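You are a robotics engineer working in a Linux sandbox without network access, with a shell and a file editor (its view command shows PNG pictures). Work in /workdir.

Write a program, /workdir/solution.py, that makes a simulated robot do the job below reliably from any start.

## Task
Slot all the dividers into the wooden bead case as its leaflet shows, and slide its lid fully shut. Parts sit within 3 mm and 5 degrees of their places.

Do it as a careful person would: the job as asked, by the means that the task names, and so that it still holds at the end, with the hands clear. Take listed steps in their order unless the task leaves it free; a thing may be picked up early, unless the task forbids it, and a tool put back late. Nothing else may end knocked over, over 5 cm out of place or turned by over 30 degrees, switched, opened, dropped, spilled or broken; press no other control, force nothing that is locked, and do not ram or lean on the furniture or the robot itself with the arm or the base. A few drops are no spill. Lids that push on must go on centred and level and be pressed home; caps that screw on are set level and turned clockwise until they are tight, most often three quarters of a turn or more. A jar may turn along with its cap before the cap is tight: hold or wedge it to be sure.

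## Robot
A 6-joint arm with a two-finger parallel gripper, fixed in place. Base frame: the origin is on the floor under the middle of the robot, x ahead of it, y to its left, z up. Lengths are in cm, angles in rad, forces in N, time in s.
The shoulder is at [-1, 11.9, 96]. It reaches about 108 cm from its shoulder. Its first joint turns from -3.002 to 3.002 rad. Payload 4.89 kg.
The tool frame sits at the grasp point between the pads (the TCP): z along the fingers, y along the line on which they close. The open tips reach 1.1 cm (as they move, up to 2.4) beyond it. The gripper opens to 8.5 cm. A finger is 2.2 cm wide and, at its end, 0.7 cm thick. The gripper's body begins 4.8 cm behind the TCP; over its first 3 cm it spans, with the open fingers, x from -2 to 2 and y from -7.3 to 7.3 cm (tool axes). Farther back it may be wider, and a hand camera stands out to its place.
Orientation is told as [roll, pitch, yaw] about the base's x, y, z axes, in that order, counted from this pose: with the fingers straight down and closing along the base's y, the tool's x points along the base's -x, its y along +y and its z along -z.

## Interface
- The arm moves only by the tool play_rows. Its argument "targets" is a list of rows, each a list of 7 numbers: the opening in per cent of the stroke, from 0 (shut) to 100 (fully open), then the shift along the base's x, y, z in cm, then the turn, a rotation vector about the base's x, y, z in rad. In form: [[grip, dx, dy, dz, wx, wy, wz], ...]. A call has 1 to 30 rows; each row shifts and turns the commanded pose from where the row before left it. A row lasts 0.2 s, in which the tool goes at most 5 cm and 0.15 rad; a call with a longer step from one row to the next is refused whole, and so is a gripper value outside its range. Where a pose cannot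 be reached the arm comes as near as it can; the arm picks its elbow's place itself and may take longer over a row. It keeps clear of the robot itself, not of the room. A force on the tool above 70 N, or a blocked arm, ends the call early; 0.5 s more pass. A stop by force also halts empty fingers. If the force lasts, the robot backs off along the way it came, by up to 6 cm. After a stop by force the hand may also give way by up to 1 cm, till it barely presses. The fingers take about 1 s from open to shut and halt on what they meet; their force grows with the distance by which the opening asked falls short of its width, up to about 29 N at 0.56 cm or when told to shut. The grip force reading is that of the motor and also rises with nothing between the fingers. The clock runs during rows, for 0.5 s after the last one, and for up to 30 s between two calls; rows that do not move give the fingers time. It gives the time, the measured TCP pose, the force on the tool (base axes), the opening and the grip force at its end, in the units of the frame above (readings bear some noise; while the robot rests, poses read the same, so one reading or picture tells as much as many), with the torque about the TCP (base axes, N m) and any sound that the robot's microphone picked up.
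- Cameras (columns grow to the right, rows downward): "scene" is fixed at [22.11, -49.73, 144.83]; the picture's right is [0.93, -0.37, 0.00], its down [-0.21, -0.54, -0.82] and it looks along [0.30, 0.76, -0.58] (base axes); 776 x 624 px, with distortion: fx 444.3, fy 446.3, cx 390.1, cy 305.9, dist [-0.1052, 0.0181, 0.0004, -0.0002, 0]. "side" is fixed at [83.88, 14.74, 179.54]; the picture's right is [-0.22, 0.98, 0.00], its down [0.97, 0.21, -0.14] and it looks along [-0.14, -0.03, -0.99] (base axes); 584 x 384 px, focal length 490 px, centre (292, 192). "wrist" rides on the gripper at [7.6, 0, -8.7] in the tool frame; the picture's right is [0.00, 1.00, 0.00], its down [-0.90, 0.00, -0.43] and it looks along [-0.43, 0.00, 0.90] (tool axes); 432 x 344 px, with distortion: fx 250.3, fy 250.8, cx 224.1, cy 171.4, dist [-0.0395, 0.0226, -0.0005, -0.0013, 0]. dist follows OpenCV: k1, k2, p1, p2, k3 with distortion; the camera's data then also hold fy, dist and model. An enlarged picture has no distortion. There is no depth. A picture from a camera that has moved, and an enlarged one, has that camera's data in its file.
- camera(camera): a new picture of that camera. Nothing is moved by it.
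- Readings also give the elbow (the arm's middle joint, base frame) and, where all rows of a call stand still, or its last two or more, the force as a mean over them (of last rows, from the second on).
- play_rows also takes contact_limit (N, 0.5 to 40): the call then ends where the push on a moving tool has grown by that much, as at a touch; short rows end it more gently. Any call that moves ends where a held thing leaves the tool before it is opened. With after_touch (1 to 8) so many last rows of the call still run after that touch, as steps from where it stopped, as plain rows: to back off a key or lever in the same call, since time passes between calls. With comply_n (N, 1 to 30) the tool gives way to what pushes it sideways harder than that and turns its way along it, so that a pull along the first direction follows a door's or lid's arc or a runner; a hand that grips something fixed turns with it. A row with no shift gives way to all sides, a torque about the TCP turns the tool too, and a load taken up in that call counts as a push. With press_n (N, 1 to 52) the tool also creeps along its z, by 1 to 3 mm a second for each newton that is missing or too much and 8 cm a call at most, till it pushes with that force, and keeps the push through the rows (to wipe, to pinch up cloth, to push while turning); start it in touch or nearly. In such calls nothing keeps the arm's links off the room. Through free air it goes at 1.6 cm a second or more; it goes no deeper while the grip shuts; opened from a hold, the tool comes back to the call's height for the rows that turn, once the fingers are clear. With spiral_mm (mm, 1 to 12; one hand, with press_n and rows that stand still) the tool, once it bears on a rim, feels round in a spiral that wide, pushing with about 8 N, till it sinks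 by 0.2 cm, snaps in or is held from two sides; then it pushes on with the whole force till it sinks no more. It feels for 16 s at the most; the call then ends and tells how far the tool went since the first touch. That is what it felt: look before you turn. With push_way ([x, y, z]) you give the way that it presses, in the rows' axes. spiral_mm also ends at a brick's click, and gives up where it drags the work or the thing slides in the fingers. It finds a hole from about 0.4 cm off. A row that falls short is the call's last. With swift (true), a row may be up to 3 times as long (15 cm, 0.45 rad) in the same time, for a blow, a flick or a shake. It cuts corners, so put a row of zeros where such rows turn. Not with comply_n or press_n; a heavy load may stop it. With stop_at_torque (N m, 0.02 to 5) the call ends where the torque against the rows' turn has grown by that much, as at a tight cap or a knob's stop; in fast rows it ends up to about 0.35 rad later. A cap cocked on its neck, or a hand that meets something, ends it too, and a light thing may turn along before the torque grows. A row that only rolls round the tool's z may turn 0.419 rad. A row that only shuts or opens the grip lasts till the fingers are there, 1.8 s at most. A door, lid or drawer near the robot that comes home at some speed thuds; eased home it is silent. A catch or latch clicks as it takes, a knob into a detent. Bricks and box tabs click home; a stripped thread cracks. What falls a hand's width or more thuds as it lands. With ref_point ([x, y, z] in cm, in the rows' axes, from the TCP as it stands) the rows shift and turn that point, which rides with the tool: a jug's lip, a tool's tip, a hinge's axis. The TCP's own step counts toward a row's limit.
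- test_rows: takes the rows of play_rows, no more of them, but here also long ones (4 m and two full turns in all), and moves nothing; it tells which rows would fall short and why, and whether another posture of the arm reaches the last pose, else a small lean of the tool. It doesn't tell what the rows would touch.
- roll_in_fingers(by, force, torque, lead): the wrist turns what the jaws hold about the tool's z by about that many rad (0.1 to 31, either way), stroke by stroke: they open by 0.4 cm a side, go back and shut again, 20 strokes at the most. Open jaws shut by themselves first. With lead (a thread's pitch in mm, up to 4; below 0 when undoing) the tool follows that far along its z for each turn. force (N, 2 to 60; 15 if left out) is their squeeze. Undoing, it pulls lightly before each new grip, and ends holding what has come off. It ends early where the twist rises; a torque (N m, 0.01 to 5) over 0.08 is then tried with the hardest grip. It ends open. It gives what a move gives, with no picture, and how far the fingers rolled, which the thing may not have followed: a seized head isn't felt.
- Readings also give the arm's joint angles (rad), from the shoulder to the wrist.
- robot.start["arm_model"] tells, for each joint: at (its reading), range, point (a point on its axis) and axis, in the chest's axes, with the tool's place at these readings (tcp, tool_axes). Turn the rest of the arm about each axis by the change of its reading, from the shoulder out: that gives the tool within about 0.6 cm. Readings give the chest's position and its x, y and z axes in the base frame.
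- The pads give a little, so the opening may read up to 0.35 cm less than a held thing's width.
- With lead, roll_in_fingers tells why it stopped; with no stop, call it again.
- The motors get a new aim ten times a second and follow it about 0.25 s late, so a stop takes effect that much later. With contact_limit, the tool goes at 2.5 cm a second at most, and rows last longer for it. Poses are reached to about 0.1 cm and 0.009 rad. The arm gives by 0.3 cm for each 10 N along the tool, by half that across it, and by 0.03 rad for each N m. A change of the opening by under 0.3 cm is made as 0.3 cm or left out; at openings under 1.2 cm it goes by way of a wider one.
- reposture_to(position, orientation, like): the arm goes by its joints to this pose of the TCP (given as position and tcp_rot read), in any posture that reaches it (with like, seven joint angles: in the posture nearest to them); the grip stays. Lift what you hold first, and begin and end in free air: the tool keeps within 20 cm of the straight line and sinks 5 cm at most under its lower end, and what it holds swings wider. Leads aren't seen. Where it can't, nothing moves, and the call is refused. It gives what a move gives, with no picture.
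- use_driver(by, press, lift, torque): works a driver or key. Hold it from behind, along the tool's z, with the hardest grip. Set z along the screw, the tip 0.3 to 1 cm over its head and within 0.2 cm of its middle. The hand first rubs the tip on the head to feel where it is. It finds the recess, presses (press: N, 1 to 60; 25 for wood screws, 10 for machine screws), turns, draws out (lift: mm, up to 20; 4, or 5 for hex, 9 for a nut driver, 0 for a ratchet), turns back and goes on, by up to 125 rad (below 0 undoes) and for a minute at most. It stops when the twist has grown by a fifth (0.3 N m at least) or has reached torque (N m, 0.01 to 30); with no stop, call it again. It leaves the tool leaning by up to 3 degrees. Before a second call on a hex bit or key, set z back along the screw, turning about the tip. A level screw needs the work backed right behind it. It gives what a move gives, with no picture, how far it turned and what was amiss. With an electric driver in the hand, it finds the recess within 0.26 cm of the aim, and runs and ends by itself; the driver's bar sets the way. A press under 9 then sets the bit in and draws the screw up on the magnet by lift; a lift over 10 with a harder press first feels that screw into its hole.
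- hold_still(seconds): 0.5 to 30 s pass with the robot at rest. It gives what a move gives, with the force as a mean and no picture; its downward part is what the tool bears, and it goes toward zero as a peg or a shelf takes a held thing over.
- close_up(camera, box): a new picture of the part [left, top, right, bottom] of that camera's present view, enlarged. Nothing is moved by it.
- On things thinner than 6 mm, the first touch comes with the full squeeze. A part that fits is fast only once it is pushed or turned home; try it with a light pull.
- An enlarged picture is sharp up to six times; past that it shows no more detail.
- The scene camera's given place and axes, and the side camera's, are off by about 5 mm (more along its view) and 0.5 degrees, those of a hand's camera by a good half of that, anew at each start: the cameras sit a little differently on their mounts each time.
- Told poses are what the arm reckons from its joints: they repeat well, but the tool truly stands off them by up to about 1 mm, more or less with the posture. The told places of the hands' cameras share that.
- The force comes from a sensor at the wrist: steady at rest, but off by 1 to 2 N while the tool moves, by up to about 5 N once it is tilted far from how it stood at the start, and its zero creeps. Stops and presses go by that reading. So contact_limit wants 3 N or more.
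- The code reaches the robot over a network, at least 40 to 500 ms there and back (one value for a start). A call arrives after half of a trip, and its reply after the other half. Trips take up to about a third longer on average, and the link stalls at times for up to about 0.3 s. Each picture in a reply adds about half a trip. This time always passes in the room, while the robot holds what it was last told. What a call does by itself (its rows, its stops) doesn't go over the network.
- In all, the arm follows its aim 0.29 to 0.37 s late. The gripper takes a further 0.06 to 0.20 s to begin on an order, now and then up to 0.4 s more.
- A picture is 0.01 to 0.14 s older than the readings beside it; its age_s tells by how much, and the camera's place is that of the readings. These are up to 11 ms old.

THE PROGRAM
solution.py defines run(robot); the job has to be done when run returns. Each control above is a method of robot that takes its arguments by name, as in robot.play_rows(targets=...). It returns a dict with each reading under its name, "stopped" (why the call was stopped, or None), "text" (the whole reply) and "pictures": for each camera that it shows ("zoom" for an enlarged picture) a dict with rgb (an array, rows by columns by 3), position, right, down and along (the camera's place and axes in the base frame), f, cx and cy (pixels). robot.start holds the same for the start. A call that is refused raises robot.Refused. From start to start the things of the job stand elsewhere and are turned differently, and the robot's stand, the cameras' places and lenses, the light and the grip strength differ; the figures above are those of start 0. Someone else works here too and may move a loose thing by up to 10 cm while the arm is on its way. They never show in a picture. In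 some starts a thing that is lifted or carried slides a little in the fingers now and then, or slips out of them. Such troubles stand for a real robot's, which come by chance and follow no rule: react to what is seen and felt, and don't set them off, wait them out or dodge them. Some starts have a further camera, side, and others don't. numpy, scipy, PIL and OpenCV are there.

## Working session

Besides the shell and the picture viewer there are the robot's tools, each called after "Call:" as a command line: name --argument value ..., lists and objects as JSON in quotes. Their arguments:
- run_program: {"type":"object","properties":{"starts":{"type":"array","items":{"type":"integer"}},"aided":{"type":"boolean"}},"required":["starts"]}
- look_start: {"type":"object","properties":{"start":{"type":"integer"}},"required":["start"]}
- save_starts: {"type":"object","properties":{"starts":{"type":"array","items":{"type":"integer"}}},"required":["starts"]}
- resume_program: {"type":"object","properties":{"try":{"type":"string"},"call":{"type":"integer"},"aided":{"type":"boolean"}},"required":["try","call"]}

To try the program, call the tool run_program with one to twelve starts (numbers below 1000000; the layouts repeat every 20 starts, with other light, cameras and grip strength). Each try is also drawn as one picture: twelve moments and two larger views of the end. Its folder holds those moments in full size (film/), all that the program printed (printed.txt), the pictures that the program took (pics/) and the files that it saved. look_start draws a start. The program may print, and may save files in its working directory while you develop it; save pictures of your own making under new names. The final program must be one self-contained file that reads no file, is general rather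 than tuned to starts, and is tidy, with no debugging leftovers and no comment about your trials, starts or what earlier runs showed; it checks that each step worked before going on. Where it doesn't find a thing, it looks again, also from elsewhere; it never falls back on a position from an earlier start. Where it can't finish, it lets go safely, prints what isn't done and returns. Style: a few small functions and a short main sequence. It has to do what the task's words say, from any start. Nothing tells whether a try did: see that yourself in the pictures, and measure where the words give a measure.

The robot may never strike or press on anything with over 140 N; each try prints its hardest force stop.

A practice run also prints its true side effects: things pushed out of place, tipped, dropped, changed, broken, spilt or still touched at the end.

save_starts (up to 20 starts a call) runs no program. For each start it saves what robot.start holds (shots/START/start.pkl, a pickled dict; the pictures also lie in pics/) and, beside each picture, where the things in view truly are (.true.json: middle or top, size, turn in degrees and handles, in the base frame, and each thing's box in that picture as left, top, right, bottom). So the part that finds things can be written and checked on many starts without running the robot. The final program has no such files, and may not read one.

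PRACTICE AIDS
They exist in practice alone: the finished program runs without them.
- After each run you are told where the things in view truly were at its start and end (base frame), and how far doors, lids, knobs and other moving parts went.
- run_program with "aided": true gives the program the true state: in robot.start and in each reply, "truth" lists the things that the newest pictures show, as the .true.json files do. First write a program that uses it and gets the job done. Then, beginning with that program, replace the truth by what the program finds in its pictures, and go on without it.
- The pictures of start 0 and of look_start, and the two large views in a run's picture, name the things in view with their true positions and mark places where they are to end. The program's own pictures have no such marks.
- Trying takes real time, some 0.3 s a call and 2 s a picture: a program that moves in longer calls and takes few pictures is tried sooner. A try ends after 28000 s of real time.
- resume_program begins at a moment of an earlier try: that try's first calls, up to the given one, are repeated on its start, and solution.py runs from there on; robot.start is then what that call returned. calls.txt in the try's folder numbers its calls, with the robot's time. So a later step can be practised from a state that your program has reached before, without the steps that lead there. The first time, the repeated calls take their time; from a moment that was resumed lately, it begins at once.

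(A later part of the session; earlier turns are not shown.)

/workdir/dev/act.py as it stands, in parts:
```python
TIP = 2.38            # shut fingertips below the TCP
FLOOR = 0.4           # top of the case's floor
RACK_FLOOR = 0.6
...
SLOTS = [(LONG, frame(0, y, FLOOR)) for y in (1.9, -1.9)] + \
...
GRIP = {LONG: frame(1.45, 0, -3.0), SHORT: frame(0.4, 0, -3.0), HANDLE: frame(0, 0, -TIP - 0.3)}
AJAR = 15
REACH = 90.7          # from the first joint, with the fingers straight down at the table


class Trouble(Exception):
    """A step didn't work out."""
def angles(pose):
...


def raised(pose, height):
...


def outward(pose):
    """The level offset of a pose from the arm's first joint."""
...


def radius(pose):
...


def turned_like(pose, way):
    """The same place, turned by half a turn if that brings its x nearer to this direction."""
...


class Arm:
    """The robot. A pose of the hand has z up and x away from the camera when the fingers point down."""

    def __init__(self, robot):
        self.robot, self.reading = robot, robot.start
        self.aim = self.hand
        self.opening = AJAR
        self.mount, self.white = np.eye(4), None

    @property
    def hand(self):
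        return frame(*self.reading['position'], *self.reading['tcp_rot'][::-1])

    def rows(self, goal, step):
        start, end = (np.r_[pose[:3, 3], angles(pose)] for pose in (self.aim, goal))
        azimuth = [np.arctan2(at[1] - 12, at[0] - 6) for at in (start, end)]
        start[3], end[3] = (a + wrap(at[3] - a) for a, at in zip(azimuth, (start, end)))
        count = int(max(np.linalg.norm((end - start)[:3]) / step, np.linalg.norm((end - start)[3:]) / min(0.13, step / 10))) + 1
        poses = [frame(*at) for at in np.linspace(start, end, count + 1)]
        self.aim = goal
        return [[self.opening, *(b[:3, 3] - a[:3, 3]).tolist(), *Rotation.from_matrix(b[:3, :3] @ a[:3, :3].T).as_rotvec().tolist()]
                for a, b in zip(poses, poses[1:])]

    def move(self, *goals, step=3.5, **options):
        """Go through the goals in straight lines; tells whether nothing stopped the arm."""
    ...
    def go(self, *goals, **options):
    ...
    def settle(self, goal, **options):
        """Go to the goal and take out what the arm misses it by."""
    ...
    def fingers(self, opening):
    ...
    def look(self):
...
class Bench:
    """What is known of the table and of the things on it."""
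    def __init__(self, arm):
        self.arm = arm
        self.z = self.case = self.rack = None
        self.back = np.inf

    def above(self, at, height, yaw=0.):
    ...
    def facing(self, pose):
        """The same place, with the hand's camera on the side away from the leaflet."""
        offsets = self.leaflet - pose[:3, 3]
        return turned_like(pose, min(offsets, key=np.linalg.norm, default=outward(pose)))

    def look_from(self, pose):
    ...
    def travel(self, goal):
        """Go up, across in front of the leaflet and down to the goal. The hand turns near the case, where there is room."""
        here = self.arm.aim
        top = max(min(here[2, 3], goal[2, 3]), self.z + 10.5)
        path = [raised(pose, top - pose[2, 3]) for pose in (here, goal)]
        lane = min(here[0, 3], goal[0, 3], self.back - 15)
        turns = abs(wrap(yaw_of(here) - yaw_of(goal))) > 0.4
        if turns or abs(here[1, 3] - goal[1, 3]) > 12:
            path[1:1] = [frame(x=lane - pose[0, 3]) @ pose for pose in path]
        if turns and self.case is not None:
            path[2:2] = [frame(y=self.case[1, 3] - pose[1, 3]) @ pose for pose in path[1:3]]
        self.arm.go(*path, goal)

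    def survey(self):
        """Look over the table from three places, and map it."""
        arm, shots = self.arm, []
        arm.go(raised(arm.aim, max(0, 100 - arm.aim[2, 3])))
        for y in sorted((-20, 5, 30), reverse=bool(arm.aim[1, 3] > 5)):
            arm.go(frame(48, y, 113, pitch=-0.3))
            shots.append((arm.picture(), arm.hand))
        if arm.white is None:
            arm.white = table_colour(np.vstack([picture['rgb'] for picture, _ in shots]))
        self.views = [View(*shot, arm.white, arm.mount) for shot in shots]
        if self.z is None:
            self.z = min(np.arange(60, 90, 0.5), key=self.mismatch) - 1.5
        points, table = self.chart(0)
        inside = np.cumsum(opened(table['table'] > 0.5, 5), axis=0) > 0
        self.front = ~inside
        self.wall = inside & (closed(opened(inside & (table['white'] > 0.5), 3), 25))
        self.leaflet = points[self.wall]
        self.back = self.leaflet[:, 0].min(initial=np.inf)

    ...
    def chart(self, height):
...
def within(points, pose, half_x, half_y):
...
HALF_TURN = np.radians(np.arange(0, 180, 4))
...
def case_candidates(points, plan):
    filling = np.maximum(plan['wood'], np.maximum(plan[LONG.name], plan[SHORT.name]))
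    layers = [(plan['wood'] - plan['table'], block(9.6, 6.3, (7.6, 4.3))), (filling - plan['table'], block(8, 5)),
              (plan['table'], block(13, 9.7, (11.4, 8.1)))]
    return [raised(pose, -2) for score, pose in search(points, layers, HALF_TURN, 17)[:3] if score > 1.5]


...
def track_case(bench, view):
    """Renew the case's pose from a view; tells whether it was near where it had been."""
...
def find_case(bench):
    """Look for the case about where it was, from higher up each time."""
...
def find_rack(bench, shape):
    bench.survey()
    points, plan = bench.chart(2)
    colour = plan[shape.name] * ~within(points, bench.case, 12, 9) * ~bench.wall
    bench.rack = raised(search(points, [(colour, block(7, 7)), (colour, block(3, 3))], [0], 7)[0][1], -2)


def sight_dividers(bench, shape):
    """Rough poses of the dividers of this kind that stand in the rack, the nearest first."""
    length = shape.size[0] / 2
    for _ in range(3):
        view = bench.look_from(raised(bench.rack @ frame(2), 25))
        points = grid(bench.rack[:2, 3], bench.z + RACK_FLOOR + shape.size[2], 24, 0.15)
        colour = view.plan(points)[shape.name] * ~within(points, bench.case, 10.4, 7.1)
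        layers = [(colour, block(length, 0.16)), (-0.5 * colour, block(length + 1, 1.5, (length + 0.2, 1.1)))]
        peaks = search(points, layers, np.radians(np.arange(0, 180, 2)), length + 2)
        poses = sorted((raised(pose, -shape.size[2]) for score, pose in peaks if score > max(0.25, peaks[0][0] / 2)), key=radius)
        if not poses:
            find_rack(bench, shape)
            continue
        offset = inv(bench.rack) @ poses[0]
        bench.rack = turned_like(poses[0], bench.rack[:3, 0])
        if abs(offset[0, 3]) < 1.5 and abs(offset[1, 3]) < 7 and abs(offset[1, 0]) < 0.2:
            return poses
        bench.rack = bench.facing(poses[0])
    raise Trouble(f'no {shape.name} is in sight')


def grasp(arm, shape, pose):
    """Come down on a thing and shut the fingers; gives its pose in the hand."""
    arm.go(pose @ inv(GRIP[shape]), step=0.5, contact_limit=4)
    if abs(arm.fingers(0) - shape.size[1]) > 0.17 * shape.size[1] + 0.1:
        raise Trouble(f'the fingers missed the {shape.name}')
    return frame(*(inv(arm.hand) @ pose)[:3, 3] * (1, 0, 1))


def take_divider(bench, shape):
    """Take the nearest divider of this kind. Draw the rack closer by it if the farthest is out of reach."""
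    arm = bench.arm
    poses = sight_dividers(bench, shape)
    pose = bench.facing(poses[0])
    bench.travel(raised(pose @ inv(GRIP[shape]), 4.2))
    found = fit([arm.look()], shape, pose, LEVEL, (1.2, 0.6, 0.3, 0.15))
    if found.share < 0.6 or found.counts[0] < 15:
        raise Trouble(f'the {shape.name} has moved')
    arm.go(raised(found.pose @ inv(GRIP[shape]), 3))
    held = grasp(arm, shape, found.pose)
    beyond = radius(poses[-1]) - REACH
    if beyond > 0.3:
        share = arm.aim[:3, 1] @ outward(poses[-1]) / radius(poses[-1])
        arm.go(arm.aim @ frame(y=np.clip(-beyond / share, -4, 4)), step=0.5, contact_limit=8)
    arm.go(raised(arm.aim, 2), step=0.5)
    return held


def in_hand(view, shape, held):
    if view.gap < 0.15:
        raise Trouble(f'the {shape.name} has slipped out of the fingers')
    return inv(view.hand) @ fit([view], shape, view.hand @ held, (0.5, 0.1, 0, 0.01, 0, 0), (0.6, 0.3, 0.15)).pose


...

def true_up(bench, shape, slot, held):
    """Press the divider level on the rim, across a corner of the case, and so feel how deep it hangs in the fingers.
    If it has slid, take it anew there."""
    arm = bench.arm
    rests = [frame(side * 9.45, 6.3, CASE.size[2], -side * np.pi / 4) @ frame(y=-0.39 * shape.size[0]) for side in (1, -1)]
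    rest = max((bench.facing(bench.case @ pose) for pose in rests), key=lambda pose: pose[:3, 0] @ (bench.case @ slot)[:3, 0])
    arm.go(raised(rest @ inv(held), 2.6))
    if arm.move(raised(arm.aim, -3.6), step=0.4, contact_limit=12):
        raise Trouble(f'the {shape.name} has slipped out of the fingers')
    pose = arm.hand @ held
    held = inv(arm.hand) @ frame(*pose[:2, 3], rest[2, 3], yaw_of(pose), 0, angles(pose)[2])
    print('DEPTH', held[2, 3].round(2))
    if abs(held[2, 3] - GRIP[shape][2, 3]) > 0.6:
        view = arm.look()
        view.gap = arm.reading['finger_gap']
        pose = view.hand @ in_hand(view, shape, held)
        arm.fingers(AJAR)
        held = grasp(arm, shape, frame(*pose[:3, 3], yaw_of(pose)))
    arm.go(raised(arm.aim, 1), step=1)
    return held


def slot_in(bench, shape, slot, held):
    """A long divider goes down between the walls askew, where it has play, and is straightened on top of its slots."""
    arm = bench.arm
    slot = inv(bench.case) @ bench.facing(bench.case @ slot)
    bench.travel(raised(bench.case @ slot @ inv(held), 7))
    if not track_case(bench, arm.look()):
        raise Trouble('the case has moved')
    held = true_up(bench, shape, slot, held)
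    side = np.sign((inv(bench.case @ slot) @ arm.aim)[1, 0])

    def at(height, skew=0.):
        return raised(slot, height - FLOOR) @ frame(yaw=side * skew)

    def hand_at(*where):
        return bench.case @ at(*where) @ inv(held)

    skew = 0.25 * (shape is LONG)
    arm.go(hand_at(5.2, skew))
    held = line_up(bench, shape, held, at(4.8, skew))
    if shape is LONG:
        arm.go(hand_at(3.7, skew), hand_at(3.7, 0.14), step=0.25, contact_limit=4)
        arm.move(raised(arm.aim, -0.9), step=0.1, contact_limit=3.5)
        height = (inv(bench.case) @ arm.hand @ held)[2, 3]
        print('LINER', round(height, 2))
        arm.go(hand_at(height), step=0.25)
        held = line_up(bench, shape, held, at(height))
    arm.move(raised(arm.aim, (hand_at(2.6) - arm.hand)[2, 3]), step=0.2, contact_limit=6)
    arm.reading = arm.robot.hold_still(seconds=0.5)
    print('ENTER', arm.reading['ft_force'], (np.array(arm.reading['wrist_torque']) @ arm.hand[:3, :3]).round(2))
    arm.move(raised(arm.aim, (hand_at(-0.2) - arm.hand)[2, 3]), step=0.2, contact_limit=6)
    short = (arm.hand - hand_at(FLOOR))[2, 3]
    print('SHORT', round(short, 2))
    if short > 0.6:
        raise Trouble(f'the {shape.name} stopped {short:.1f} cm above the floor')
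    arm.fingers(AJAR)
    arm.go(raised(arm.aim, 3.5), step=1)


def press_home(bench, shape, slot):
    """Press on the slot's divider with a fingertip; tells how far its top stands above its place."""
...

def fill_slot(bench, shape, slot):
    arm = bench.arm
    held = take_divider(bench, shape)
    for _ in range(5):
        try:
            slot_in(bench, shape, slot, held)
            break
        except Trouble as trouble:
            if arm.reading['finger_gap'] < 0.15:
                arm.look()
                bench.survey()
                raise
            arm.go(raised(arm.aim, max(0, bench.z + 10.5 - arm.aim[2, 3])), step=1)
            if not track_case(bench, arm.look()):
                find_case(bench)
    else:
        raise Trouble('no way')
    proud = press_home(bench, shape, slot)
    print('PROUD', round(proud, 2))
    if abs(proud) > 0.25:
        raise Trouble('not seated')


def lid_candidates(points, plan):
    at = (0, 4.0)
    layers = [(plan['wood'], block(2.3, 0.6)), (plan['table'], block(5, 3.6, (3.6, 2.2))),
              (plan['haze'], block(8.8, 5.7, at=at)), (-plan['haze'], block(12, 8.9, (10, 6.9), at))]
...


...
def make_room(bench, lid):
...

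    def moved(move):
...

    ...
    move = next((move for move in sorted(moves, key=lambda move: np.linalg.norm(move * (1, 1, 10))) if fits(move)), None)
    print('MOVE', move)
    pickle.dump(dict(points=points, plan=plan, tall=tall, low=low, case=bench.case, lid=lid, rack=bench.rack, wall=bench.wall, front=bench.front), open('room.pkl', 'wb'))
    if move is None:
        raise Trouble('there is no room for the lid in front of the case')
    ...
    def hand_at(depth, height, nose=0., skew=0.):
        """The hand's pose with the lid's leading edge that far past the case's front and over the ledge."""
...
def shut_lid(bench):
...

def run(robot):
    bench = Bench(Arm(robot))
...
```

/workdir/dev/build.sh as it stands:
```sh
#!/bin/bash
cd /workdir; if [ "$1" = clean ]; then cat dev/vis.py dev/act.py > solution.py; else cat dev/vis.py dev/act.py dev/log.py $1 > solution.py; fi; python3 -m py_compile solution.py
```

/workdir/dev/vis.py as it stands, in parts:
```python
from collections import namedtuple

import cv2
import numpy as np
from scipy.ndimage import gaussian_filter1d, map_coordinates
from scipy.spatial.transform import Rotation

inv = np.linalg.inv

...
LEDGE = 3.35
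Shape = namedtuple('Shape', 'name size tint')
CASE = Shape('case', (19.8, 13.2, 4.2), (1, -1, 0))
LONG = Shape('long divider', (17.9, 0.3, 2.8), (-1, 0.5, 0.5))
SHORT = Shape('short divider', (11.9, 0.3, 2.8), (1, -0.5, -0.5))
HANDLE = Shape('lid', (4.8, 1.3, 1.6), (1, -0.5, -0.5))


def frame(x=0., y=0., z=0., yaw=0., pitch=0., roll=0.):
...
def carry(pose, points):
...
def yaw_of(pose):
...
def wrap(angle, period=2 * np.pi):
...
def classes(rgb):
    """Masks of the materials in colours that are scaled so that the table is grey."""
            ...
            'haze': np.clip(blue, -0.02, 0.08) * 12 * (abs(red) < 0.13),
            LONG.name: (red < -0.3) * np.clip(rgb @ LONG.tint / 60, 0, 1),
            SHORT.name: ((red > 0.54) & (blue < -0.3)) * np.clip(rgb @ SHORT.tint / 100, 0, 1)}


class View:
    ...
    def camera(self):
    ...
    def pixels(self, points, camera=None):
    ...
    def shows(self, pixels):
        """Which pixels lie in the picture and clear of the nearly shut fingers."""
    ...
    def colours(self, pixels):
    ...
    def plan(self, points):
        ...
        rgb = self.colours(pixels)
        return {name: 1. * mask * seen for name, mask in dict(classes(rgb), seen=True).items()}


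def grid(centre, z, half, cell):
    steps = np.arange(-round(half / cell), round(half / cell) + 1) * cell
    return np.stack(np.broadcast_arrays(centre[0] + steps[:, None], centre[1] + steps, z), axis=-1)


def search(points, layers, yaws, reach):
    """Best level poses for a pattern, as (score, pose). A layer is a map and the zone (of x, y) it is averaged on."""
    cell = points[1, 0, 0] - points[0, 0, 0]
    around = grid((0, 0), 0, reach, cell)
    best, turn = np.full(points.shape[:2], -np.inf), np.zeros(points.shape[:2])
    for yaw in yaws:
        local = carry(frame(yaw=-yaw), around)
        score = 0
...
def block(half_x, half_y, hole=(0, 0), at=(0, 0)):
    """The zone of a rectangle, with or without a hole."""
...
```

View /tmp/a.png

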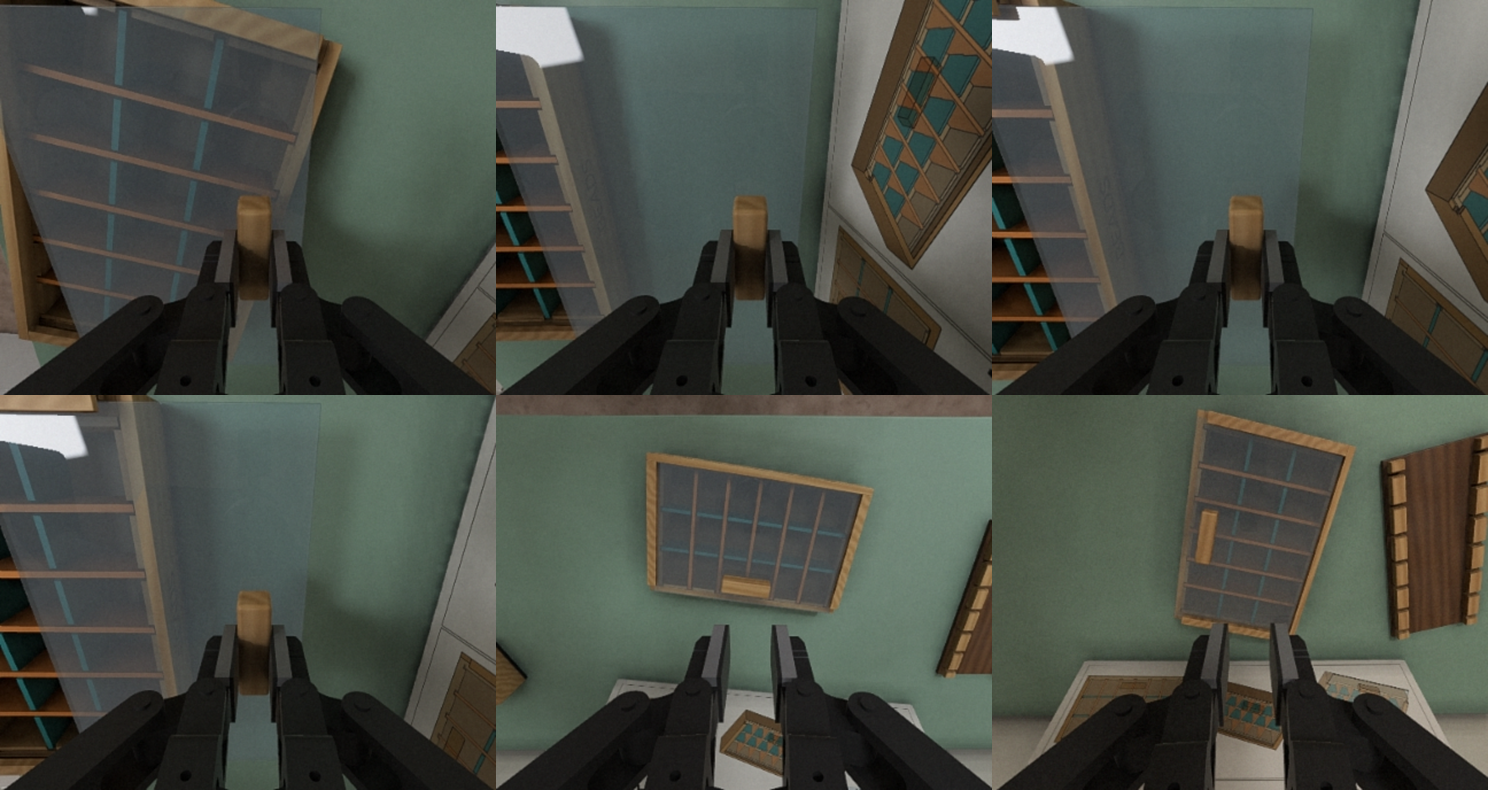

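```bash
cd /workdir; cp dev/act.py dev/act_v2.py; cp dev/vis.py dev/vis_v2.py; python3 - <<'E'
v=open('dev/vis.py').read()
v=v.replace("""from collections import namedtuple
""","""from collections import namedtuple
from itertools import product
""")
v=v.replace("from scipy.spatial.transform import Rotation\n","from scipy.spatial.transform import Rotation\nfrom scipy.stats import qmc\n")
v=v.replace("""Shape = namedtuple('Shape', 'name size tint')
CASE = Shape('case', (19.8, 13.2, 4.2), (1, -1, 0))
LONG = Shape('long divider', (17.9, 0.3, 2.8), (-1, 0.5, 0.5))
SHORT = Shape('short divider', (11.9, 0.3, 2.8), (1, -0.5, -0.5))
HANDLE = Shape('lid', (4.8, 1.3, 1.6), (1, -0.5, -0.5))
""","""Shape = namedtuple('Shape', 'name size material tint notches')
CASE = Shape('case', (19.8, 13.2, 4.2), 'wood', (1, -1, 0), ())
LONG = Shape('long divider', (17.9, 0.3, 2.8), 'teal', (-1, 0.5, 0.5), (-5.8, -2.9, 0, 2.9, 5.8))
SHORT = Shape('short divider', (11.9, 0.3, 2.8), 'orange', (1, -0.5, -0.5), (-1.9, 1.9))
HANDLE = Shape('lid', (4.8, 1.3, 1.6), 'wood', (1, -0.5, -0.5), ())
""")
v=v.replace("LONG.name: (red","'teal': (red").replace("SHORT.name: ((red","'orange': ((red")
v=v.replace("""        return {name: 1. * mask * seen for name, mask in dict(classes(rgb), seen=True).items()}
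""","""        return {name: 1. * mask * seen for name, mask in dict(classes(rgb), seen=True).items()}

    def evidence(self, shape, known):
        \"\"\"A picture that is positive where the thing's colour shows and no known thing accounts for it,
        and negative where another colour shows.\"\"\"
        covered = np.zeros(self.rgb.shape[:2], np.uint8)
        box = np.array(list(product((-0.5, 0.5), (-0.5, 0.5), (0, 1)))) * np.add(shape.size, (0.4, 0.4, 0.1))
        for pose in known:
            cv2.fillConvexPoly(covered, cv2.convexHull(self.pixels(carry(pose, box)).clip(-9999, 9999).astype(np.int32)), 1)
        shown = self.shows(np.dstack(np.indices(covered.shape)[::-1]))
        return np.float32(np.where(classes(self.rgb)[shape.material] > 0.15, 1. - covered, -0.7) * shown)

    def sample(self, image, points):
        return cv2.remap(image, np.float32(self.pixels(points) - 0.5), None, cv2.INTER_LINEAR)
""")
v+='''

def locate(views, shape, known, rough, table):
    """The pose of the middle of a thing that lies anyhow: where it covers the most of its colour in all views."""
    size = np.array(shape.size)
    body = (qmc.Halton(3, scramble=False).random(100) - 0.5) * size
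    images = [view.evidence(shape, known) for view in views]
    random = np.random.default_rng(0)

    def cover(guesses):
        turns = Rotation.from_euler('xyz', guesses[:, :2:-1]).as_matrix()
        points = body @ turns.transpose(0, 2, 1) + guesses[:, None, :3]
        total = np.minimum(guesses[:, 2] - abs(turns[:, 2]) @ size / 2 - table + 0.1, 0) * 0.02
        for view, image in zip(views, images):
            ray = guesses[:, :3] - view.camera[:3, 3]
            area = abs(np.einsum('ni,nij->nj', ray, turns)) @ (size.prod() / size) / np.linalg.norm(ray, axis=1) ** 3
            total += area * view.sample(image, points).mean(axis=1)
        return total

    results = []
    for height, roll in product((1, 3.5), (0.3, np.pi / 2, -0.3)):
        mean = np.array([*rough[:2, 3], table + height, yaw_of(rough), 0, roll])
        spread = np.diag([1, 1, 1, 0.1, 0.15, 0.35]) ** 2
        for _ in range(16):
            guesses = random.multivariate_normal(mean, spread, 300)
            best = guesses[np.argsort(-cover(guesses))[:30]]
            spread = 0.3 * spread + 0.7 * (best - mean).T @ (best - mean) / len(best)
            mean = best.mean(axis=0)
        results.append(mean)
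    best = results[np.argmax(cover(np.array(results)))]
    return frame(*best[:5], wrap(best[5], np.pi))


def notch_contrast(views, shape, pose, heights):
    """How far the divider's colour fades at its notches, at these heights over the pose."""
    shift, notch, height, side = np.meshgrid(np.arange(-0.4, 0.41, 0.05), shape.notches, heights, (-0.5, 0, 0.5), indexing='ij')
    points = carry(pose, np.stack([shift + notch + side, 0 * shift, height], axis=-1))
    strength = np.maximum([view.colours(view.pixels(points)) @ shape.tint for view in views], 5)
    fade = 1 - strength[..., 1] / strength[..., ::2].min(axis=-1)
    return np.clip(fade, 0, 1).mean(axis=(0, 2, 3)).max()
'''
open('dev/vis.py','w').write(v)

a=open('dev/act.py').read()
def rep(old,new,cnt=1):
    global a
    assert a.count(old)>=1,old
    a=a.replace(old,new)
def cut(start,end,new):
    global a
    i=a.index(start); j=a.index(end,i) if end else len(a)
    a=a[:i]+new+a[j:]
rep("plan[LONG.name], plan[SHORT.name]","plan['teal'], plan['orange']")
rep("plan[shape.name]","plan[shape.material]")
rep("""    def rows(self, goal, step):""","""    @property
    def holds(self):
        return self.opening == 0 and self.reading['finger_gap'] > 0.15

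    def rows(self, goal, step):""")
rep("""        self.z = self.case = self.rack = None
        self.back = np.inf
""","""        self.z = self.case = self.rack = self.handle = None
        self.back = np.inf
        self.standing = {LONG: [], SHORT: []}    # poses of the dividers in the rack
        self.seated = []                         # filled slots
        self.loose = False                       # the divider that is being fitted has left the rack
        self.held = None                         # pose in the hand of a thing that is held as it should be

    def dividers(self):
        return [(shape, pose) for shape, poses in self.standing.items() for pose in poses] + \\
               [(shape, self.case @ slot) for shape, slot in self.seated]

    def heights(self, points):
        \"\"\"The level of the table, the case or a known divider at these points.\"\"\"
        tops = [within(points, self.case, 9.9, 6.6) * np.where(within(points, self.case, 8.8, 5.8), FLOOR, CASE.size[2])]
        tops += [within(points, pose, shape.size[0] / 2, 0.2) * (pose[2, 3] + shape.size[2] - self.z) for shape, pose in self.dividers()]
        return self.z + np.max(tops, axis=0)
""")
rep("""        offsets = self.leaflet - pose[:3, 3]
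        return turned_like(pose, min(offsets, key=np.linalg.norm, default=outward(pose)))
""","""        nearest = min(self.leaflet - pose[:3, 3], key=np.linalg.norm, default=outward(pose)) * (1, 1, 0)
        return turned_like(pose, nearest / (np.linalg.norm(nearest) + 0.1) + 0.5 * outward(pose) / radius(pose))
""")
cut("        here = self.arm.aim\n        top = max(min","    def survey","""        here = self.arm.aim
        top = max(min(here[2, 3], goal[2, 3]), self.z + CLEAR)
        path = [frame(*pose[:2, 3], top, yaw_of(pose)) for pose in (here, goal)]
        turns = abs(wrap(yaw_of(here) - yaw_of(goal))) > 0.4
        if turns or abs(here[1, 3] - goal[1, 3]) > 12:
            route = [here[:2, 3], *[self.case[:2, 3]] * 2, goal[:2, 3]] if turns and self.case is not None else [here[:2, 3], goal[:2, 3]]
            yaws = np.repeat([yaw_of(here), yaw_of(goal)], len(route) // 2)
            path[1:1] = [frame(min(x, self.back - 15), y, top, yaw) for (x, y), yaw in zip(route, yaws)]
        self.arm.go(*path, goal)

""")
rep("AJAR = 15\n","AJAR = 15\nSTROKE = 8.52\nCLEAR = 10.5          # height of the TCP at which a divider passes over the case\n")
cut("def sight_dividers","def grasp",'''def upright_dividers(bench, view, shape):
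    """Rough poses of the dividers of this kind that the view shows in the rack, the nearest first."""
    length = shape.size[0] / 2
    points = grid(bench.rack[:2, 3], bench.z + RACK_FLOOR + shape.size[2], 24, 0.15)
    colour = view.plan(points)[shape.material] * ~within(points, bench.case, 10.4, 7.1)
    layers = [(colour, block(length, 0.16)), (-0.5 * colour, block(length + 1, 1.5, (length + 0.2, 1.1)))]
    peaks = search(points, layers, np.radians(np.arange(0, 180, 2)), length + 2)
    return sorted((raised(pose, -shape.size[2]) for score, pose in peaks if score > max(0.25, peaks[0][0] / 2)), key=radius)


def sight_rack(bench, shape):
    """Look at the rack from straight over the nearest divider of this kind."""
    for _ in range(4):
        if bench.rack is None:
            find_rack(bench, shape)
        view = bench.look_from(raised(bench.rack @ frame(2), 25))
        poses = upright_dividers(bench, view, shape)
        if not poses:
            bench.rack = None
            continue
        offset = inv(bench.rack) @ poses[0]
        bench.rack = turned_like(poses[0], bench.rack[:3, 0])
        if abs(offset[0, 3]) < 1.5 and abs(offset[1, 3]) < 7 and abs(offset[1, 0]) < 0.2:
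            bench.standing = {kind: poses if kind is shape else upright_dividers(bench, view, kind) for kind in (LONG, SHORT)}
            return
        bench.rack = bench.facing(poses[0])
    bench.standing[shape], bench.loose = [], True
    raise Trouble(f'no {shape.name} is in the rack')


''')
rep("""    poses = sight_dividers(bench, shape)
    pose = bench.facing(poses[0])
""","""    sight_rack(bench, shape)
    pose, farthest = bench.facing(bench.standing[shape][0]), bench.standing[shape][-1]
    arm.opening = AJAR
""")
cut("    beyond = radius(poses[-1])","    arm.go(raised(arm.aim, 2), step=0.5)\n    return held\n\n\ndef in_hand","""    bench.standing[shape].pop(0)
    bench.loose = True
    beyond = radius(farthest) - REACH
    if beyond > 0.3:
        drag = frame(*arm.aim[:3, 1] * np.clip(-beyond * radius(farthest) / (arm.aim[:3, 1] @ outward(farthest)), -4, 4))
        arm.go(drag @ arm.aim, step=0.5, contact_limit=8)
        bench.standing = {kind: [drag @ pose for pose in poses] for kind, poses in bench.standing.items()}
""")
cut("def in_hand","def true_up",'''def find_loose(bench, shape):
    """Look for a divider that lies about: under the hand, then all over the table. Gives the pose of its middle and the views."""
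    arm = bench.arm
    view = bench.look_from(bench.above((min(arm.aim[0, 3], bench.back - 4), arm.aim[1, 3]), 25))
    if not track_case(bench, view):
        bench.survey()
    known = [pose for kind, pose in bench.dividers() if kind is shape]

    def sighted(views, points):
        colour = np.mean([view.sample(view.evidence(shape, known), points).clip(0) for view in views], axis=0)
        colour *= points[..., 0] < bench.back + 10 * (points[..., 1] > bench.leaflet[:, 1].max(initial=-99))
        score, pose = search(points, [(colour, block(shape.size[0] / 2, width)) for width in (0.3, 1.4)], HALF_TURN, 10)[0]
        return bench.facing(pose) if score > 0.4 else None

    rough = sighted([view], grid(view.hand[:2, 3], bench.z + 1.5, 30, 0.3))
    if rough is None:
        bench.survey()
        rough = sighted(bench.views, grid((75, 0), bench.z + 1.5, 55, 0.4))
    if rough is None:
        bench.loose = False
        raise Trouble(f'a {shape.name} is lost')
    views = look_around(bench, rough)
    return bench.facing(locate(views, shape, known, rough, bench.z)), views


def look_around(bench, pose):
    """Views of a thing from both of its sides and from above."""
    places = [bench.above(pose[:2, 3], 21, yaw_of(pose)) @ frame(2, side) for side in (-10, 10, 0)]
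    return [bench.look_from(frame(min(0, bench.back - 3 - place[0, 3])) @ place) for place in places]


Pinch = namedtuple('Pinch', 'cost hand opening')


def pinches(bench, shape, pose):
    """Ways to pinch a loose divider from above that are clear of the case and the other dividers. The nearer to its middle
    and the deeper, the better."""
    yaw, pitch, roll = angles(pose)
    half = shape.size[2] / 2
    across, up = (half * abs(f(roll)) + 0.15 * abs(g(roll)) for f, g in ((np.sin, np.cos), (np.cos, np.sin)))
    opening = 2 * across + 1
    footprint = np.mgrid[-1.2:1.21:0.2, -1:1.01:0.05, -TIP:-TIP:1j].reshape(3, -1).T * (1, opening / 2 + 0.8, 1)
    found = []
    for x, spare in product(np.arange(1 - shape.size[0] // 2, shape.size[0] // 2, 0.5), (0.6, 1.4) if abs(roll) < 0.6 else (0,)):
        for x in ([x] if abs(x) < shape.size[0] // 2 - 1 else [x, x + np.sign(x)]):
            hand = frame(*pose[:3, 3], yaw, pitch) @ frame(x, 0, TIP - up + spare)
            tips = carry(hand, footprint)
            if np.all(bench.heights(tips) < np.maximum(tips[:, 2] + 0.45, bench.z + 0.1)) and radius(hand) < REACH + 1:
                found.append(Pinch(abs(x) + spare, hand, opening / STROKE * 100))
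    return found


def nudge(bench, shape, pose):
    """Put the fingertips on a divider that can't be pinched, and draw it to where it can."""
    arm = bench.arm
    level = frame(*pose[:3, 3], yaw_of(pose))
    tip = np.mgrid[-1.2:1.21:0.2, -0.9:0.91:0.15, :1].reshape(3, -1).T
    spots = [level @ frame(x, y) for y in (0, -0.4, 0.4, -0.8, 0.8) for x in (0, -1.5, 1.5, -3, 3)]
    spot = min(spots, key=lambda spot: max(bench.heights(carry(spot, tip)).max(), pose[2, 3] + 0.2))
    shifts = [frame(*level[:3, :3] @ way) for way in ((3.5, 0, 0), (-3.5, 0, 0), (0, 2, 0), (0, -2, 0))]

    def cost(shift):
        blocked = any(bench.heights(carry(frame(*shift[:3, 3] * part) @ spot, tip)).max() > pose[2, 3] + 0.5 for part in (0.5, 1))
        return 20 * blocked + min((pinch.cost for pinch in pinches(bench, shape, shift @ pose)), default=12) + 8 * bench.dice.random()

    shift = min(shifts, key=cost)
    arm.opening = 0
    bench.travel(raised(spot, TIP + 4))
    arm.move(bench.above(spot[:2, 3], TIP, yaw_of(spot)), step=0.2, contact_limit=3)
    arm.move(shift @ raised(arm.aim, -0.1), step=0.3, contact_limit=10)


def lay_down(bench, shape, offset=0.):
    """Lay what the fingers hold flat on the freest part of the table."""
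    arm = bench.arm
    points, plan = bench.chart(0)
    free = (plan['table'] > 0.5) & ~within(points, bench.case, 10, 7) & (points[..., 0] < bench.back - 4)
    far = np.linalg.norm(points - bench.case[:3, 3], axis=-1)
    layers = [(3 * free, block(shape.size[0] / 2 + 1.5, 3.5)), (free - 0.02 * far, block(12, 7))]
    spot = bench.facing(search(points, layers, HALF_TURN[::3], 14)[0][1]) @ frame(-offset)
    roll = 0.6 * (arm.reading['finger_gap'] < 0.6)
    bench.travel(raised(spot, 7) @ frame(roll=roll))
    arm.move(raised(arm.aim, -6), step=0.3, contact_limit=3)
    arm.go(raised(arm.aim, roll))
    arm.fingers((arm.reading['finger_gap'] + 1.2) / STROKE * 100)
    arm.go(arm.aim @ frame(z=4), step=1)


def stand_up(bench, side):
    """Turn a divider that is held by its edges into one held by its faces: with the fingers pointing slightly upward and
    loosened, it tips over onto the lower pad. The edge on that side of the hand becomes its top."""
    arm = bench.arm
    place = bench.above((min(bench.back - 4, 80), bench.case[1, 3]), 26)
    place = place @ frame(yaw=np.arctan2(*outward(place)[1::-1]) - side * np.pi / 2)
    bench.travel(place)
    arm.go(place @ frame(roll=side * 1.75))
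    arm.fingers(38)
    arm.fingers(0)
    arm.go(place)


def pick_up(bench, shape):
    """Pick up a loose divider; gives its pose in the hand. If it can't be held upright, it is laid where that is easier."""
    arm = bench.arm
    pose, views = find_loose(bench, shape)
    ways = pinches(bench, shape, pose)
    if not ways or bench.misses % 3 == 2:
        bench.misses += bool(ways)
        nudge(bench, shape, pose)
        raise Trouble(f'the {shape.name} lies out of grasp')
    pinch = min(ways, key=lambda pinch: pinch.cost + 8 * bench.dice.random() * (bench.misses > 0))
    bench.misses += 1
    arm.opening = pinch.opening
    bench.travel(raised(pinch.hand, max(2, bench.z + TIP + 4.7 - pinch.hand[2, 3])))
    arm.move(raised(pinch.hand, -0.3), step=0.2, contact_limit=3)
    gap = arm.fingers(0) if arm.hand[2, 3] < pinch.hand[2, 3] + 0.7 else 0
    held = inv(arm.hand) @ pose
    if not (0.15 < gap < 0.45 or 1.5 < gap < 2.95):
        arm.fingers(pinch.opening)
        raise Trouble(f'the fingers missed the {shape.name}')
    arm.go(raised(arm.aim, 2), step=0.5)
    bench.misses = 0
    if gap > 2.7 and abs(held[0, 3]) < 0.6 and abs(held[1, 2]) > 0.97:
        upper, lower = (notch_contrast(views, shape, pose, heights) for heights in ((0.5, 1), (-0.5, -1)))
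        stand_up(bench, -np.sign(held[1, 2] * (upper - lower + 1e-9)) * (1 if shape is LONG else -1))
        held = frame(held[0, 3], 0, -0.5)
    if arm.holds and arm.reading['finger_gap'] < 0.45 and abs(held[0, 3]) < 1.6:
        return frame(held[0, 3], 0, held[2, 3] - shape.size[2] / 2)
    if arm.holds:
        lay_down(bench, shape, held[0, 3])
    raise Trouble(f"the {shape.name} isn't held upright")


def in_hand(arm, view, shape, held):
    """The held divider's pose in the hand, as the view shows it."""
    if not arm.holds:
        raise Trouble(f'the {shape.name} has slipped out of the fingers')
    return inv(view.hand) @ fit([view], shape, view.hand @ held, (0.5, 0.1, 0, 0.01, 0, 0), (0.6, 0.3, 0.15)).pose


def line_up(bench, shape, held, place):
    """Bring the held divider to a pose in the case's frame, by what the camera shows of both."""
    arm = bench.arm
    for _ in range(4):
        view = arm.look()
        held = in_hand(arm, view, shape, held)
        if not track_case(bench, view):
            raise Trouble('the case has moved')
        goal = bench.case @ place @ inv(held)
        if np.linalg.norm(goal[:3, 3] - view.hand[:3, 3]) < 0.5:
            arm.settle(goal, step=1)
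            return held
        arm.go(goal, step=1, contact_limit=6)
    raise Trouble(f"the {shape.name} doesn't come to rest over its place")


''')
rep("""    print('DEPTH', held[2, 3].round(2))
    if abs(held[2, 3] - GRIP[shape][2, 3]) > 0.6:
        view = arm.look()
        view.gap = arm.reading['finger_gap']
        pose = view.hand @ in_hand(view, shape, held)
        arm.fingers(AJAR)
        held = grasp(arm, shape, frame(*pose[:3, 3], yaw_of(pose)))
""","""    if np.linalg.norm((held - GRIP[shape])[:3, 3]) > 0.6:
        pose = arm.hand @ in_hand(arm, arm.look(), shape, held)
        arm.fingers(AJAR)
        held = grasp(arm, shape, frame(*pose[:3, 3], yaw_of(pose)))
""")
cut("def slot_in","    side = np.sign((inv(bench.case @ slot)",'''def check_notches(bench, shape, held):
    """The long dividers go in with their notches up, the short ones with their notches down."""
    view = bench.arm.look()
    near = shape._replace(notches=[x for x in shape.notches if -7 < x + held[0, 3] < -1])
    if (notch_contrast([view], near, view.hand @ in_hand(bench.arm, view, shape, held), [shape.size[2] - 0.1]) > 0.2) != (shape is LONG):
        bench.held = None
        raise Trouble(f'the {shape.name} is upside down')


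def slot_in(bench, shape, slot):
    """A long divider goes down between the walls askew, where it has play, and is straightened on top of its slots."""
    arm = bench.arm
    slot = inv(bench.case) @ bench.facing(bench.case @ slot)
    bench.travel(raised(bench.case @ slot @ inv(GRIP[shape]), 7))
    if not track_case(bench, arm.look()):
        find_case(bench)
        raise Trouble('the case has moved')
    held = bench.held = true_up(bench, shape, slot, bench.held)
    check_notches(bench, shape, held)
''')
rep("        print('LINER', round(height, 2))\n","")
rep("""    arm.move(raised(arm.aim, (hand_at(2.6) - arm.hand)[2, 3]), step=0.2, contact_limit=6)
    arm.reading = arm.robot.hold_still(seconds=0.5)
    print('ENTER', arm.reading['ft_force'], (np.array(arm.reading['wrist_torque']) @ arm.hand[:3, :3]).round(2))
""","")
rep("    print('SHORT', round(short, 2))\n","")
cut("def fill_slot","def lid_candidates",'''def fill_slot(bench, shape, slot):
    arm = bench.arm
    if arm.holds and bench.held is None:
        lay_down(bench, shape)
    if not arm.holds:
        bench.held = None
        bench.held = pick_up(bench, shape) if bench.loose else take_divider(bench, shape)
    slot_in(bench, shape, slot)
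    if abs(press_home(bench, shape, slot)) > 0.25:
        raise Trouble(f"the {shape.name} isn't seated")
    bench.seated.append((shape, slot))
    bench.loose = False


''')
rep("""    print('MOVE', move)
    pickle.dump(dict(points=points, plan=plan, tall=tall, low=low, case=bench.case, lid=lid, rack=bench.rack, wall=bench.wall, front=bench.front), open('room.pkl', 'wb'))
""","")
rep("""        self.loose = False  ""","""        self.misses, self.dice = 0, np.random.default_rng(0)
        self.loose = False  """)
cut("def run(robot)",None,'''def back_off(bench):
    """Rise clear of the things on the table, with the fingers pointing down."""
    arm = bench.arm
    arm.aim = arm.hand
    height = arm.aim[2, 3] if bench.z is None else max(arm.aim[2, 3], bench.z + CLEAR)
    arm.move(frame(*arm.aim[:2, 3], height, yaw_of(arm.aim)), step=1)


def persist(bench, tries, step, *arguments):
    """Try a step until it has worked."""
    for left in reversed(range(tries)):
        try:
            return step(bench, *arguments)
        except (Trouble, bench.arm.robot.Refused):
            back_off(bench)
            if not left:
                raise


def run(robot):
    bench = Bench(Arm(robot))
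    persist(bench, 3, calibrate)
    for shape, slot in SLOTS:
        persist(bench, 14, fill_slot, shape, slot)
    shut_lid(bench)
''')
open('dev/act.py','w').write(a)
E
cat > dev/log.py <<'E'


# ---- development instrumentation ----
import functools, traceback, pickle
_LOG = open('log.txt', 'w'); _print = print; _NOTES = []; _S = dict(drop=0, n=0, stray=0); _INJECT = {}
_rng = np.random.default_rng()
def print(*a):
    _print(*a, file=_LOG, flush=True)
class _Spy:
    def __init__(s, r): s.r = r; s.start = r.start; s.Refused = r.Refused; s.n = 0; s.last = r.start; s.truth = []; _S['spy'] = s
    def __getattr__(s, name):
        def call(**kw):
            s.n += 1
            if name == 'play_rows' and _S['drop']:
                j = min(_S['drop'], len(kw['targets'])); _S['drop'] = 0
                rows = [list(r) for r in kw['targets'][:j]]
                for r in rows[-3:]: r[0] = _S.get('open', 12)
                s.r.play_rows(targets=rows); s.n += 1
                r = dict(s.r.play_rows(targets=[[0, 0, 0, 0, 0, 0, 0]])); r['stopped'] = f'INJECTED in row {j}: the held thing left the tool'
            else: r = getattr(s.r, name)(**kw)
            if 'position' in r:
                s.last = r
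                extra = [l for l in r['text'].split('\n') if not l.startswith(('t:', 'position', 'tcp_rot', 'ft_', 'wrist_t', 'finger_', 'grasp_', 'joint', 'elbow', 'chest', 'mean force', 'stopped in row'))]
                print(f"  {s.n} t{r['t']} n{len(kw.get('targets', []))}", r['position'], r['tcp_rot'], 'F', r['ft_force'], 'gap', r['finger_gap'], (r['stopped'] or '')[:50], *extra)
            else:
                msg = ''; s.truth = r.get('truth', [])
                for t in s.truth:
                    k = t['name']
                    if k in ('long divider', 'short divider', 'sliding lid'):
                        h = frame(*s.last['position'], *s.last['tcp_rot'][::-1]); loc = carry(inv(h), t['centre'])
                        if np.linalg.norm(loc) < 7 and s.last['finger_gap'] < 1.5 and (abs(loc[1]) < 0.7 or 'lid' in k): msg += f" HELD {k} {loc.round(2).tolist()} yaw {t['yaw']} tilt {t['tilt']}"
                    if k == 'wooden bead case': msg += f" CASE {t['centre'][:2]} {t['yaw']} {t['tilt']}"
                print(f'  {s.n} {name}', msg)
            return r
        return call
def _p(T): return f'{T[:3,3].round(2).tolist()} {np.degrees(angles(T)).round(1).tolist()}'
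_fit = fit
def fit(views, shape, pose, slack, *a, **k):
    f = _fit(views, shape, pose, slack, *a, **k)
    d = inv(pose) @ f.pose
    print(f'    fit {shape.name} {_p(f.pose)} d {_p(d)} share {f.share:.2f} n {f.counts.astype(int).tolist()} err {f.error:.3f}' + (f' mount {_p(f.mount)}' if len(views) > 2 else ''))
    return f
_search = search
def search(*a, **k):
    r = _search(*a, **k); print('    search', [(round(float(s), 2), p[:2, 3].round(1).tolist(), round(np.degrees(yaw_of(p)))) for s, p in r[:3]]); return r
_locate = locate
def locate(views, shape, known, rough, table):
    r = _locate(views, shape, known, rough, table); _S['stray'] += 1
    ts = [t for t in _S['spy'].truth if shape.name in t['name']]
    t = min(ts, key=lambda t: np.linalg.norm(np.array(t['centre']) - r[:3, 3]), default=None)
    print('LOCATE', _S['stray'], shape.name, _p(r), 'TRUE', t and (t['centre'], t['yaw'], t['tilt']))
    pickle.dump(dict(views=[vars(v) for v in views], shape=shape.name, known=known, rough=rough, table=table, pose=r, truth=_S['spy'].truth, case=_S['bench'].case, dividers=[(s.name, p) for s, p in _S['bench'].dividers()]), open(f"stray{_S['stray']:02d}.pkl", 'wb'))
    return r
_nc = notch_contrast
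def notch_contrast(views, shape, pose, heights):
    r = _nc(views, shape, pose, heights); print('NOTCH', shape.name, heights, round(r, 2)); return r
def _trace(name):
    f = globals()[name]
    def g(*a, **k):
        if isinstance(a[0], Bench): _S['bench'] = a[0]
        print('>', name, *[x.name for x in a if hasattr(x, 'tint')])
        try: r = f(*a, **k)
        except Trouble as e:
            if not hasattr(e, 'told'): e.told = 1; print('! TROUBLE in', name, e); _NOTES.append(str(e)[:60])
            raise
        if isinstance(r, np.ndarray) and r.shape == (4, 4): print('<', name, _p(r))
        if isinstance(r, float): print('<', name, round(r, 2))
        if name in _INJECT and _rng.random() < _INJECT[name]:
            _S['drop'] = int(_rng.integers(4, 17)); _S['open'] = 26 if name == 'take_lid' else 12
            if name == 'take_lid': _INJECT[name] *= 0.7
        return r
    globals()[name] = g
for _n in ('true_up sight_rack fill_slot press_home find_handle calibrate find_case find_rack take_divider slot_in shut_lid take_lid slide_lid enter_lid push_lid make_room stand_up lay_down nudge pick_up find_loose let_go').split():
    if _n in globals(): _trace(_n)
_run = run
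def run(robot):
    try: _run(_Spy(robot))
    except Trouble as e: _print('ENDED', e); print('ENDED', e)
    except Exception: print(traceback.format_exc()); _print(traceback.format_exc()[-300:])
    else: _print('FINISHED'); print('FINISHED')
    _print(len(_NOTES), 'troubles')
E
echo "_INJECT['take_divider'] = 1.0" > dev/inj.py; dev/build.sh dev/inj.py; python3 -m pyflakes solution.py 2>&1 | head
```

```text
python3.13: No module named pyflakes
```

Call:
run_program --starts '[60,62,64,65]' --aided true

```text
start 60: the program ran to its end; ended at 826 s after 378 calls; force stops 0; side effects: bc long2 is still touched; picture: runs/017_start60/film.png
truly, at the start (base frame, cm): wooden bead case middle [75.5, 5.5, 76.1], turned 88.0 degrees; long divider middle [84.1, 29.2, 76.0], turned -108.0 degrees; long divider middle [92.7, 26.4, 76.0], turned -108.0 degrees; short divider middle [78.4, 31.0, 76.0], turned -108.0 degrees; short divider middle [81.2, 30.1, 76.0], turned -108.0 degrees; short divider middle [86.9, 28.3, 76.0], turned -108.0 degrees; short divider middle [89.8, 27.4, 76.0], turned -108.0 degrees; short divider middle [95.5, 25.5, 76.0], turned -108.0 degrees; sliding lid middle [72.4, -14.7, 74.9], turned -5.0 degrees
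truly, at the end (base frame, cm): wooden bead case middle [75.5, 5.5, 76.1], turned 88.0 degrees; long divider middle [73.6, 5.6, 75.8], turned -92.0 degrees; long divider middle [74.3, 10.0, 83.0], turned 44.0 degrees; short divider middle [78.5, 31.0, 76.0], turned -108.0 degrees; short divider middle [81.4, 30.1, 76.0], turned -108.0 degrees; short divider middle [87.1, 28.2, 76.0], turned -108.0 degrees; short divider middle [89.9, 27.3, 76.0], turned -108.0 degrees; short divider middle [95.6, 25.5, 76.0], turned -108.0 degrees; sliding lid middle [72.7, -14.8, 74.9], turned -6.0 degrees; case leaflet middle [95.1, -5.2, 88.9], turned -88.0 degrees; divider rack middle [87.1, 28.2, 74.8], turned -108.0 degrees
ENDED the long divider is upside down
15 troubles

start 62: the program ran to its end; ended at 1081 s after 477 calls; force stops 0; side effects: bc long2 is still touched; picture: runs/017_start62/film.png
truly, at the start (base frame, cm): wooden bead case middle [67.0, 9.6, 76.1], turned 144.0 degrees; long divider middle [70.9, 33.2, 76.0], turned -95.0 degrees; long divider middle [79.9, 32.4, 76.0], turned -95.0 degrees; short divider middle [65.0, 33.7, 76.0], turned -95.0 degrees; short divider middle [67.9, 33.4, 76.0], turned -95.0 degrees; short divider middle [73.9, 32.9, 76.0], turned -95.0 degrees; short divider middle [76.9, 32.7, 76.0], turned -95.0 degrees; short divider middle [82.9, 32.2, 76.0], turned -95.0 degrees; sliding lid middle [78.7, -14.0, 74.9], turned -81.0 degrees; case leaflet middle [93.4, 10.1, 88.9], turned -90.0 degrees; divider rack middle [73.9, 32.9, 74.8], turned -95.0 degrees
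truly, at the end (base frame, cm): wooden bead case middle [67.1, 9.6, 76.1], turned 144.0 degrees; long divider middle [66.0, 8.0, 75.8], turned 144.0 degrees; long divider middle [69.6, 5.8, 84.3], turned -172.0 degrees; short divider middle [64.9, 33.7, 76.0], turned -95.0 degrees; short divider middle [67.9, 33.4, 76.0], turned -95.0 degrees; short divider middle [73.9, 32.9, 76.0], turned -95.0 degrees; short divider middle [76.9, 32.7, 76.0], turned -95.0 degrees; short divider middle [82.9, 32.2, 76.0], turned -95.0 degrees; sliding lid middle [78.8, -14.2, 74.9], turned -82.0 degrees; case leaflet middle [93.4, 10.1, 88.9], turned -90.0 degrees; divider rack middle [73.9, 32.9, 74.8], turned -95.0 degrees; sample stand middle [82.1, -30.5, 82.3], turned -70.0 degrees
ENDED the long divider has slipped out of the fingers
15 troubles

start 64: the program ran to its end; ended at 785 s after 305 calls; force stops 0; side effects: none; picture: runs/017_start64/film.png
truly, at the start (base frame, cm): wooden bead case middle [74.6, 4.0, 76.1], turned -123.0 degrees; long divider middle [70.4, 28.4, 76.0], turned -101.0 degrees; long divider middle [79.2, 26.7, 76.0], turned -101.0 degrees; short divider middle [64.5, 29.5, 76.0], turned -101.0 degrees; short divider middle [67.4, 28.9, 76.0], turned -101.0 degrees; short divider middle [73.3, 27.8, 76.0], turned -101.0 degrees; short divider middle [76.3, 27.2, 76.0], turned -101.0 degrees; short divider middle [82.1, 26.1, 76.0], turned -101.0 degrees; sliding lid middle [74.5, -18.6, 74.9], turned 17.0 degrees
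truly, at the end (base frame, cm): wooden bead case middle [74.5, 3.9, 76.1], turned -123.0 degrees; long divider middle [76.1, 2.9, 75.8], turned 57.0 degrees; long divider middle [72.9, 4.9, 75.8], turned 57.0 degrees; short divider middle [64.6, 29.4, 76.0], turned -100.0 degrees; short divider middle [70.1, 3.5, 74.5], turned -123.0 degrees; short divider middle [73.5, 27.8, 76.0], turned -100.0 degrees; short divider middle [76.4, 27.2, 76.0], turned -100.0 degrees; short divider middle [82.3, 26.1, 76.0], turned -100.0 degrees; sliding lid middle [74.5, -18.6, 74.9], turned 17.0 degrees; case leaflet middle [96.3, -5.7, 88.9], turned -89.0 degrees; divider rack middle [73.5, 27.8, 74.8], turned -100.0 degrees; sample stand middle [87.1, -35.5, 82.3], turned -70.0 degrees
ENDED the short divider lies out of grasp
16 troubles

start 65: the program ran to its end; ended at 571 s after 234 calls; force stops 0; side effects: none; picture: runs/017_start65/film.png
truly, at the start (base frame, cm): wooden bead case middle [71.6, 0.1, 76.1], turned 96.0 degrees; long divider middle [74.9, 30.4, 76.0], turned -90.0 degrees; long divider middle [83.9, 30.4, 76.0], turned -90.0 degrees; short divider middle [68.9, 30.4, 76.0], turned -90.0 degrees; short divider middle [71.9, 30.4, 76.0], turned -90.0 degrees; short divider middle [77.9, 30.4, 76.0], turned -90.0 degrees; short divider middle [80.9, 30.4, 76.0], turned -90.0 degrees; short divider middle [86.9, 30.4, 76.0], turned -90.0 degrees; sliding lid middle [71.8, -23.5, 74.9], turned 108.0 degrees
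truly, at the end (base frame, cm): wooden bead case middle [74.4, -0.7, 76.1], turned 99.0 degrees; long divider middle [78.1, -0.3, 76.3], turned 104.0 degrees; long divider middle [83.9, 30.4, 76.0], turned -90.0 degrees; short divider middle [68.9, 30.4, 76.0], turned -90.0 degrees; short divider middle [71.9, 30.4, 76.0], turned -90.0 degrees; short divider middle [77.9, 30.4, 76.0], turned -90.0 degrees; short divider middle [80.9, 30.4, 76.0], turned -90.0 degrees; short divider middle [86.9, 30.4, 76.0], turned -90.0 degrees; sliding lid middle [71.8, -23.5, 74.9], turned 108.0 degrees; case leaflet middle [96.8, 1.9, 88.9], turned -97.0 degrees; divider rack middle [77.9, 30.4, 74.8], turned -90.0 degrees; sample stand middle [87.1, -35.5, 82.3], turned -70.0 degrees
ENDED the long divider lies out of grasp
14 troubles
```

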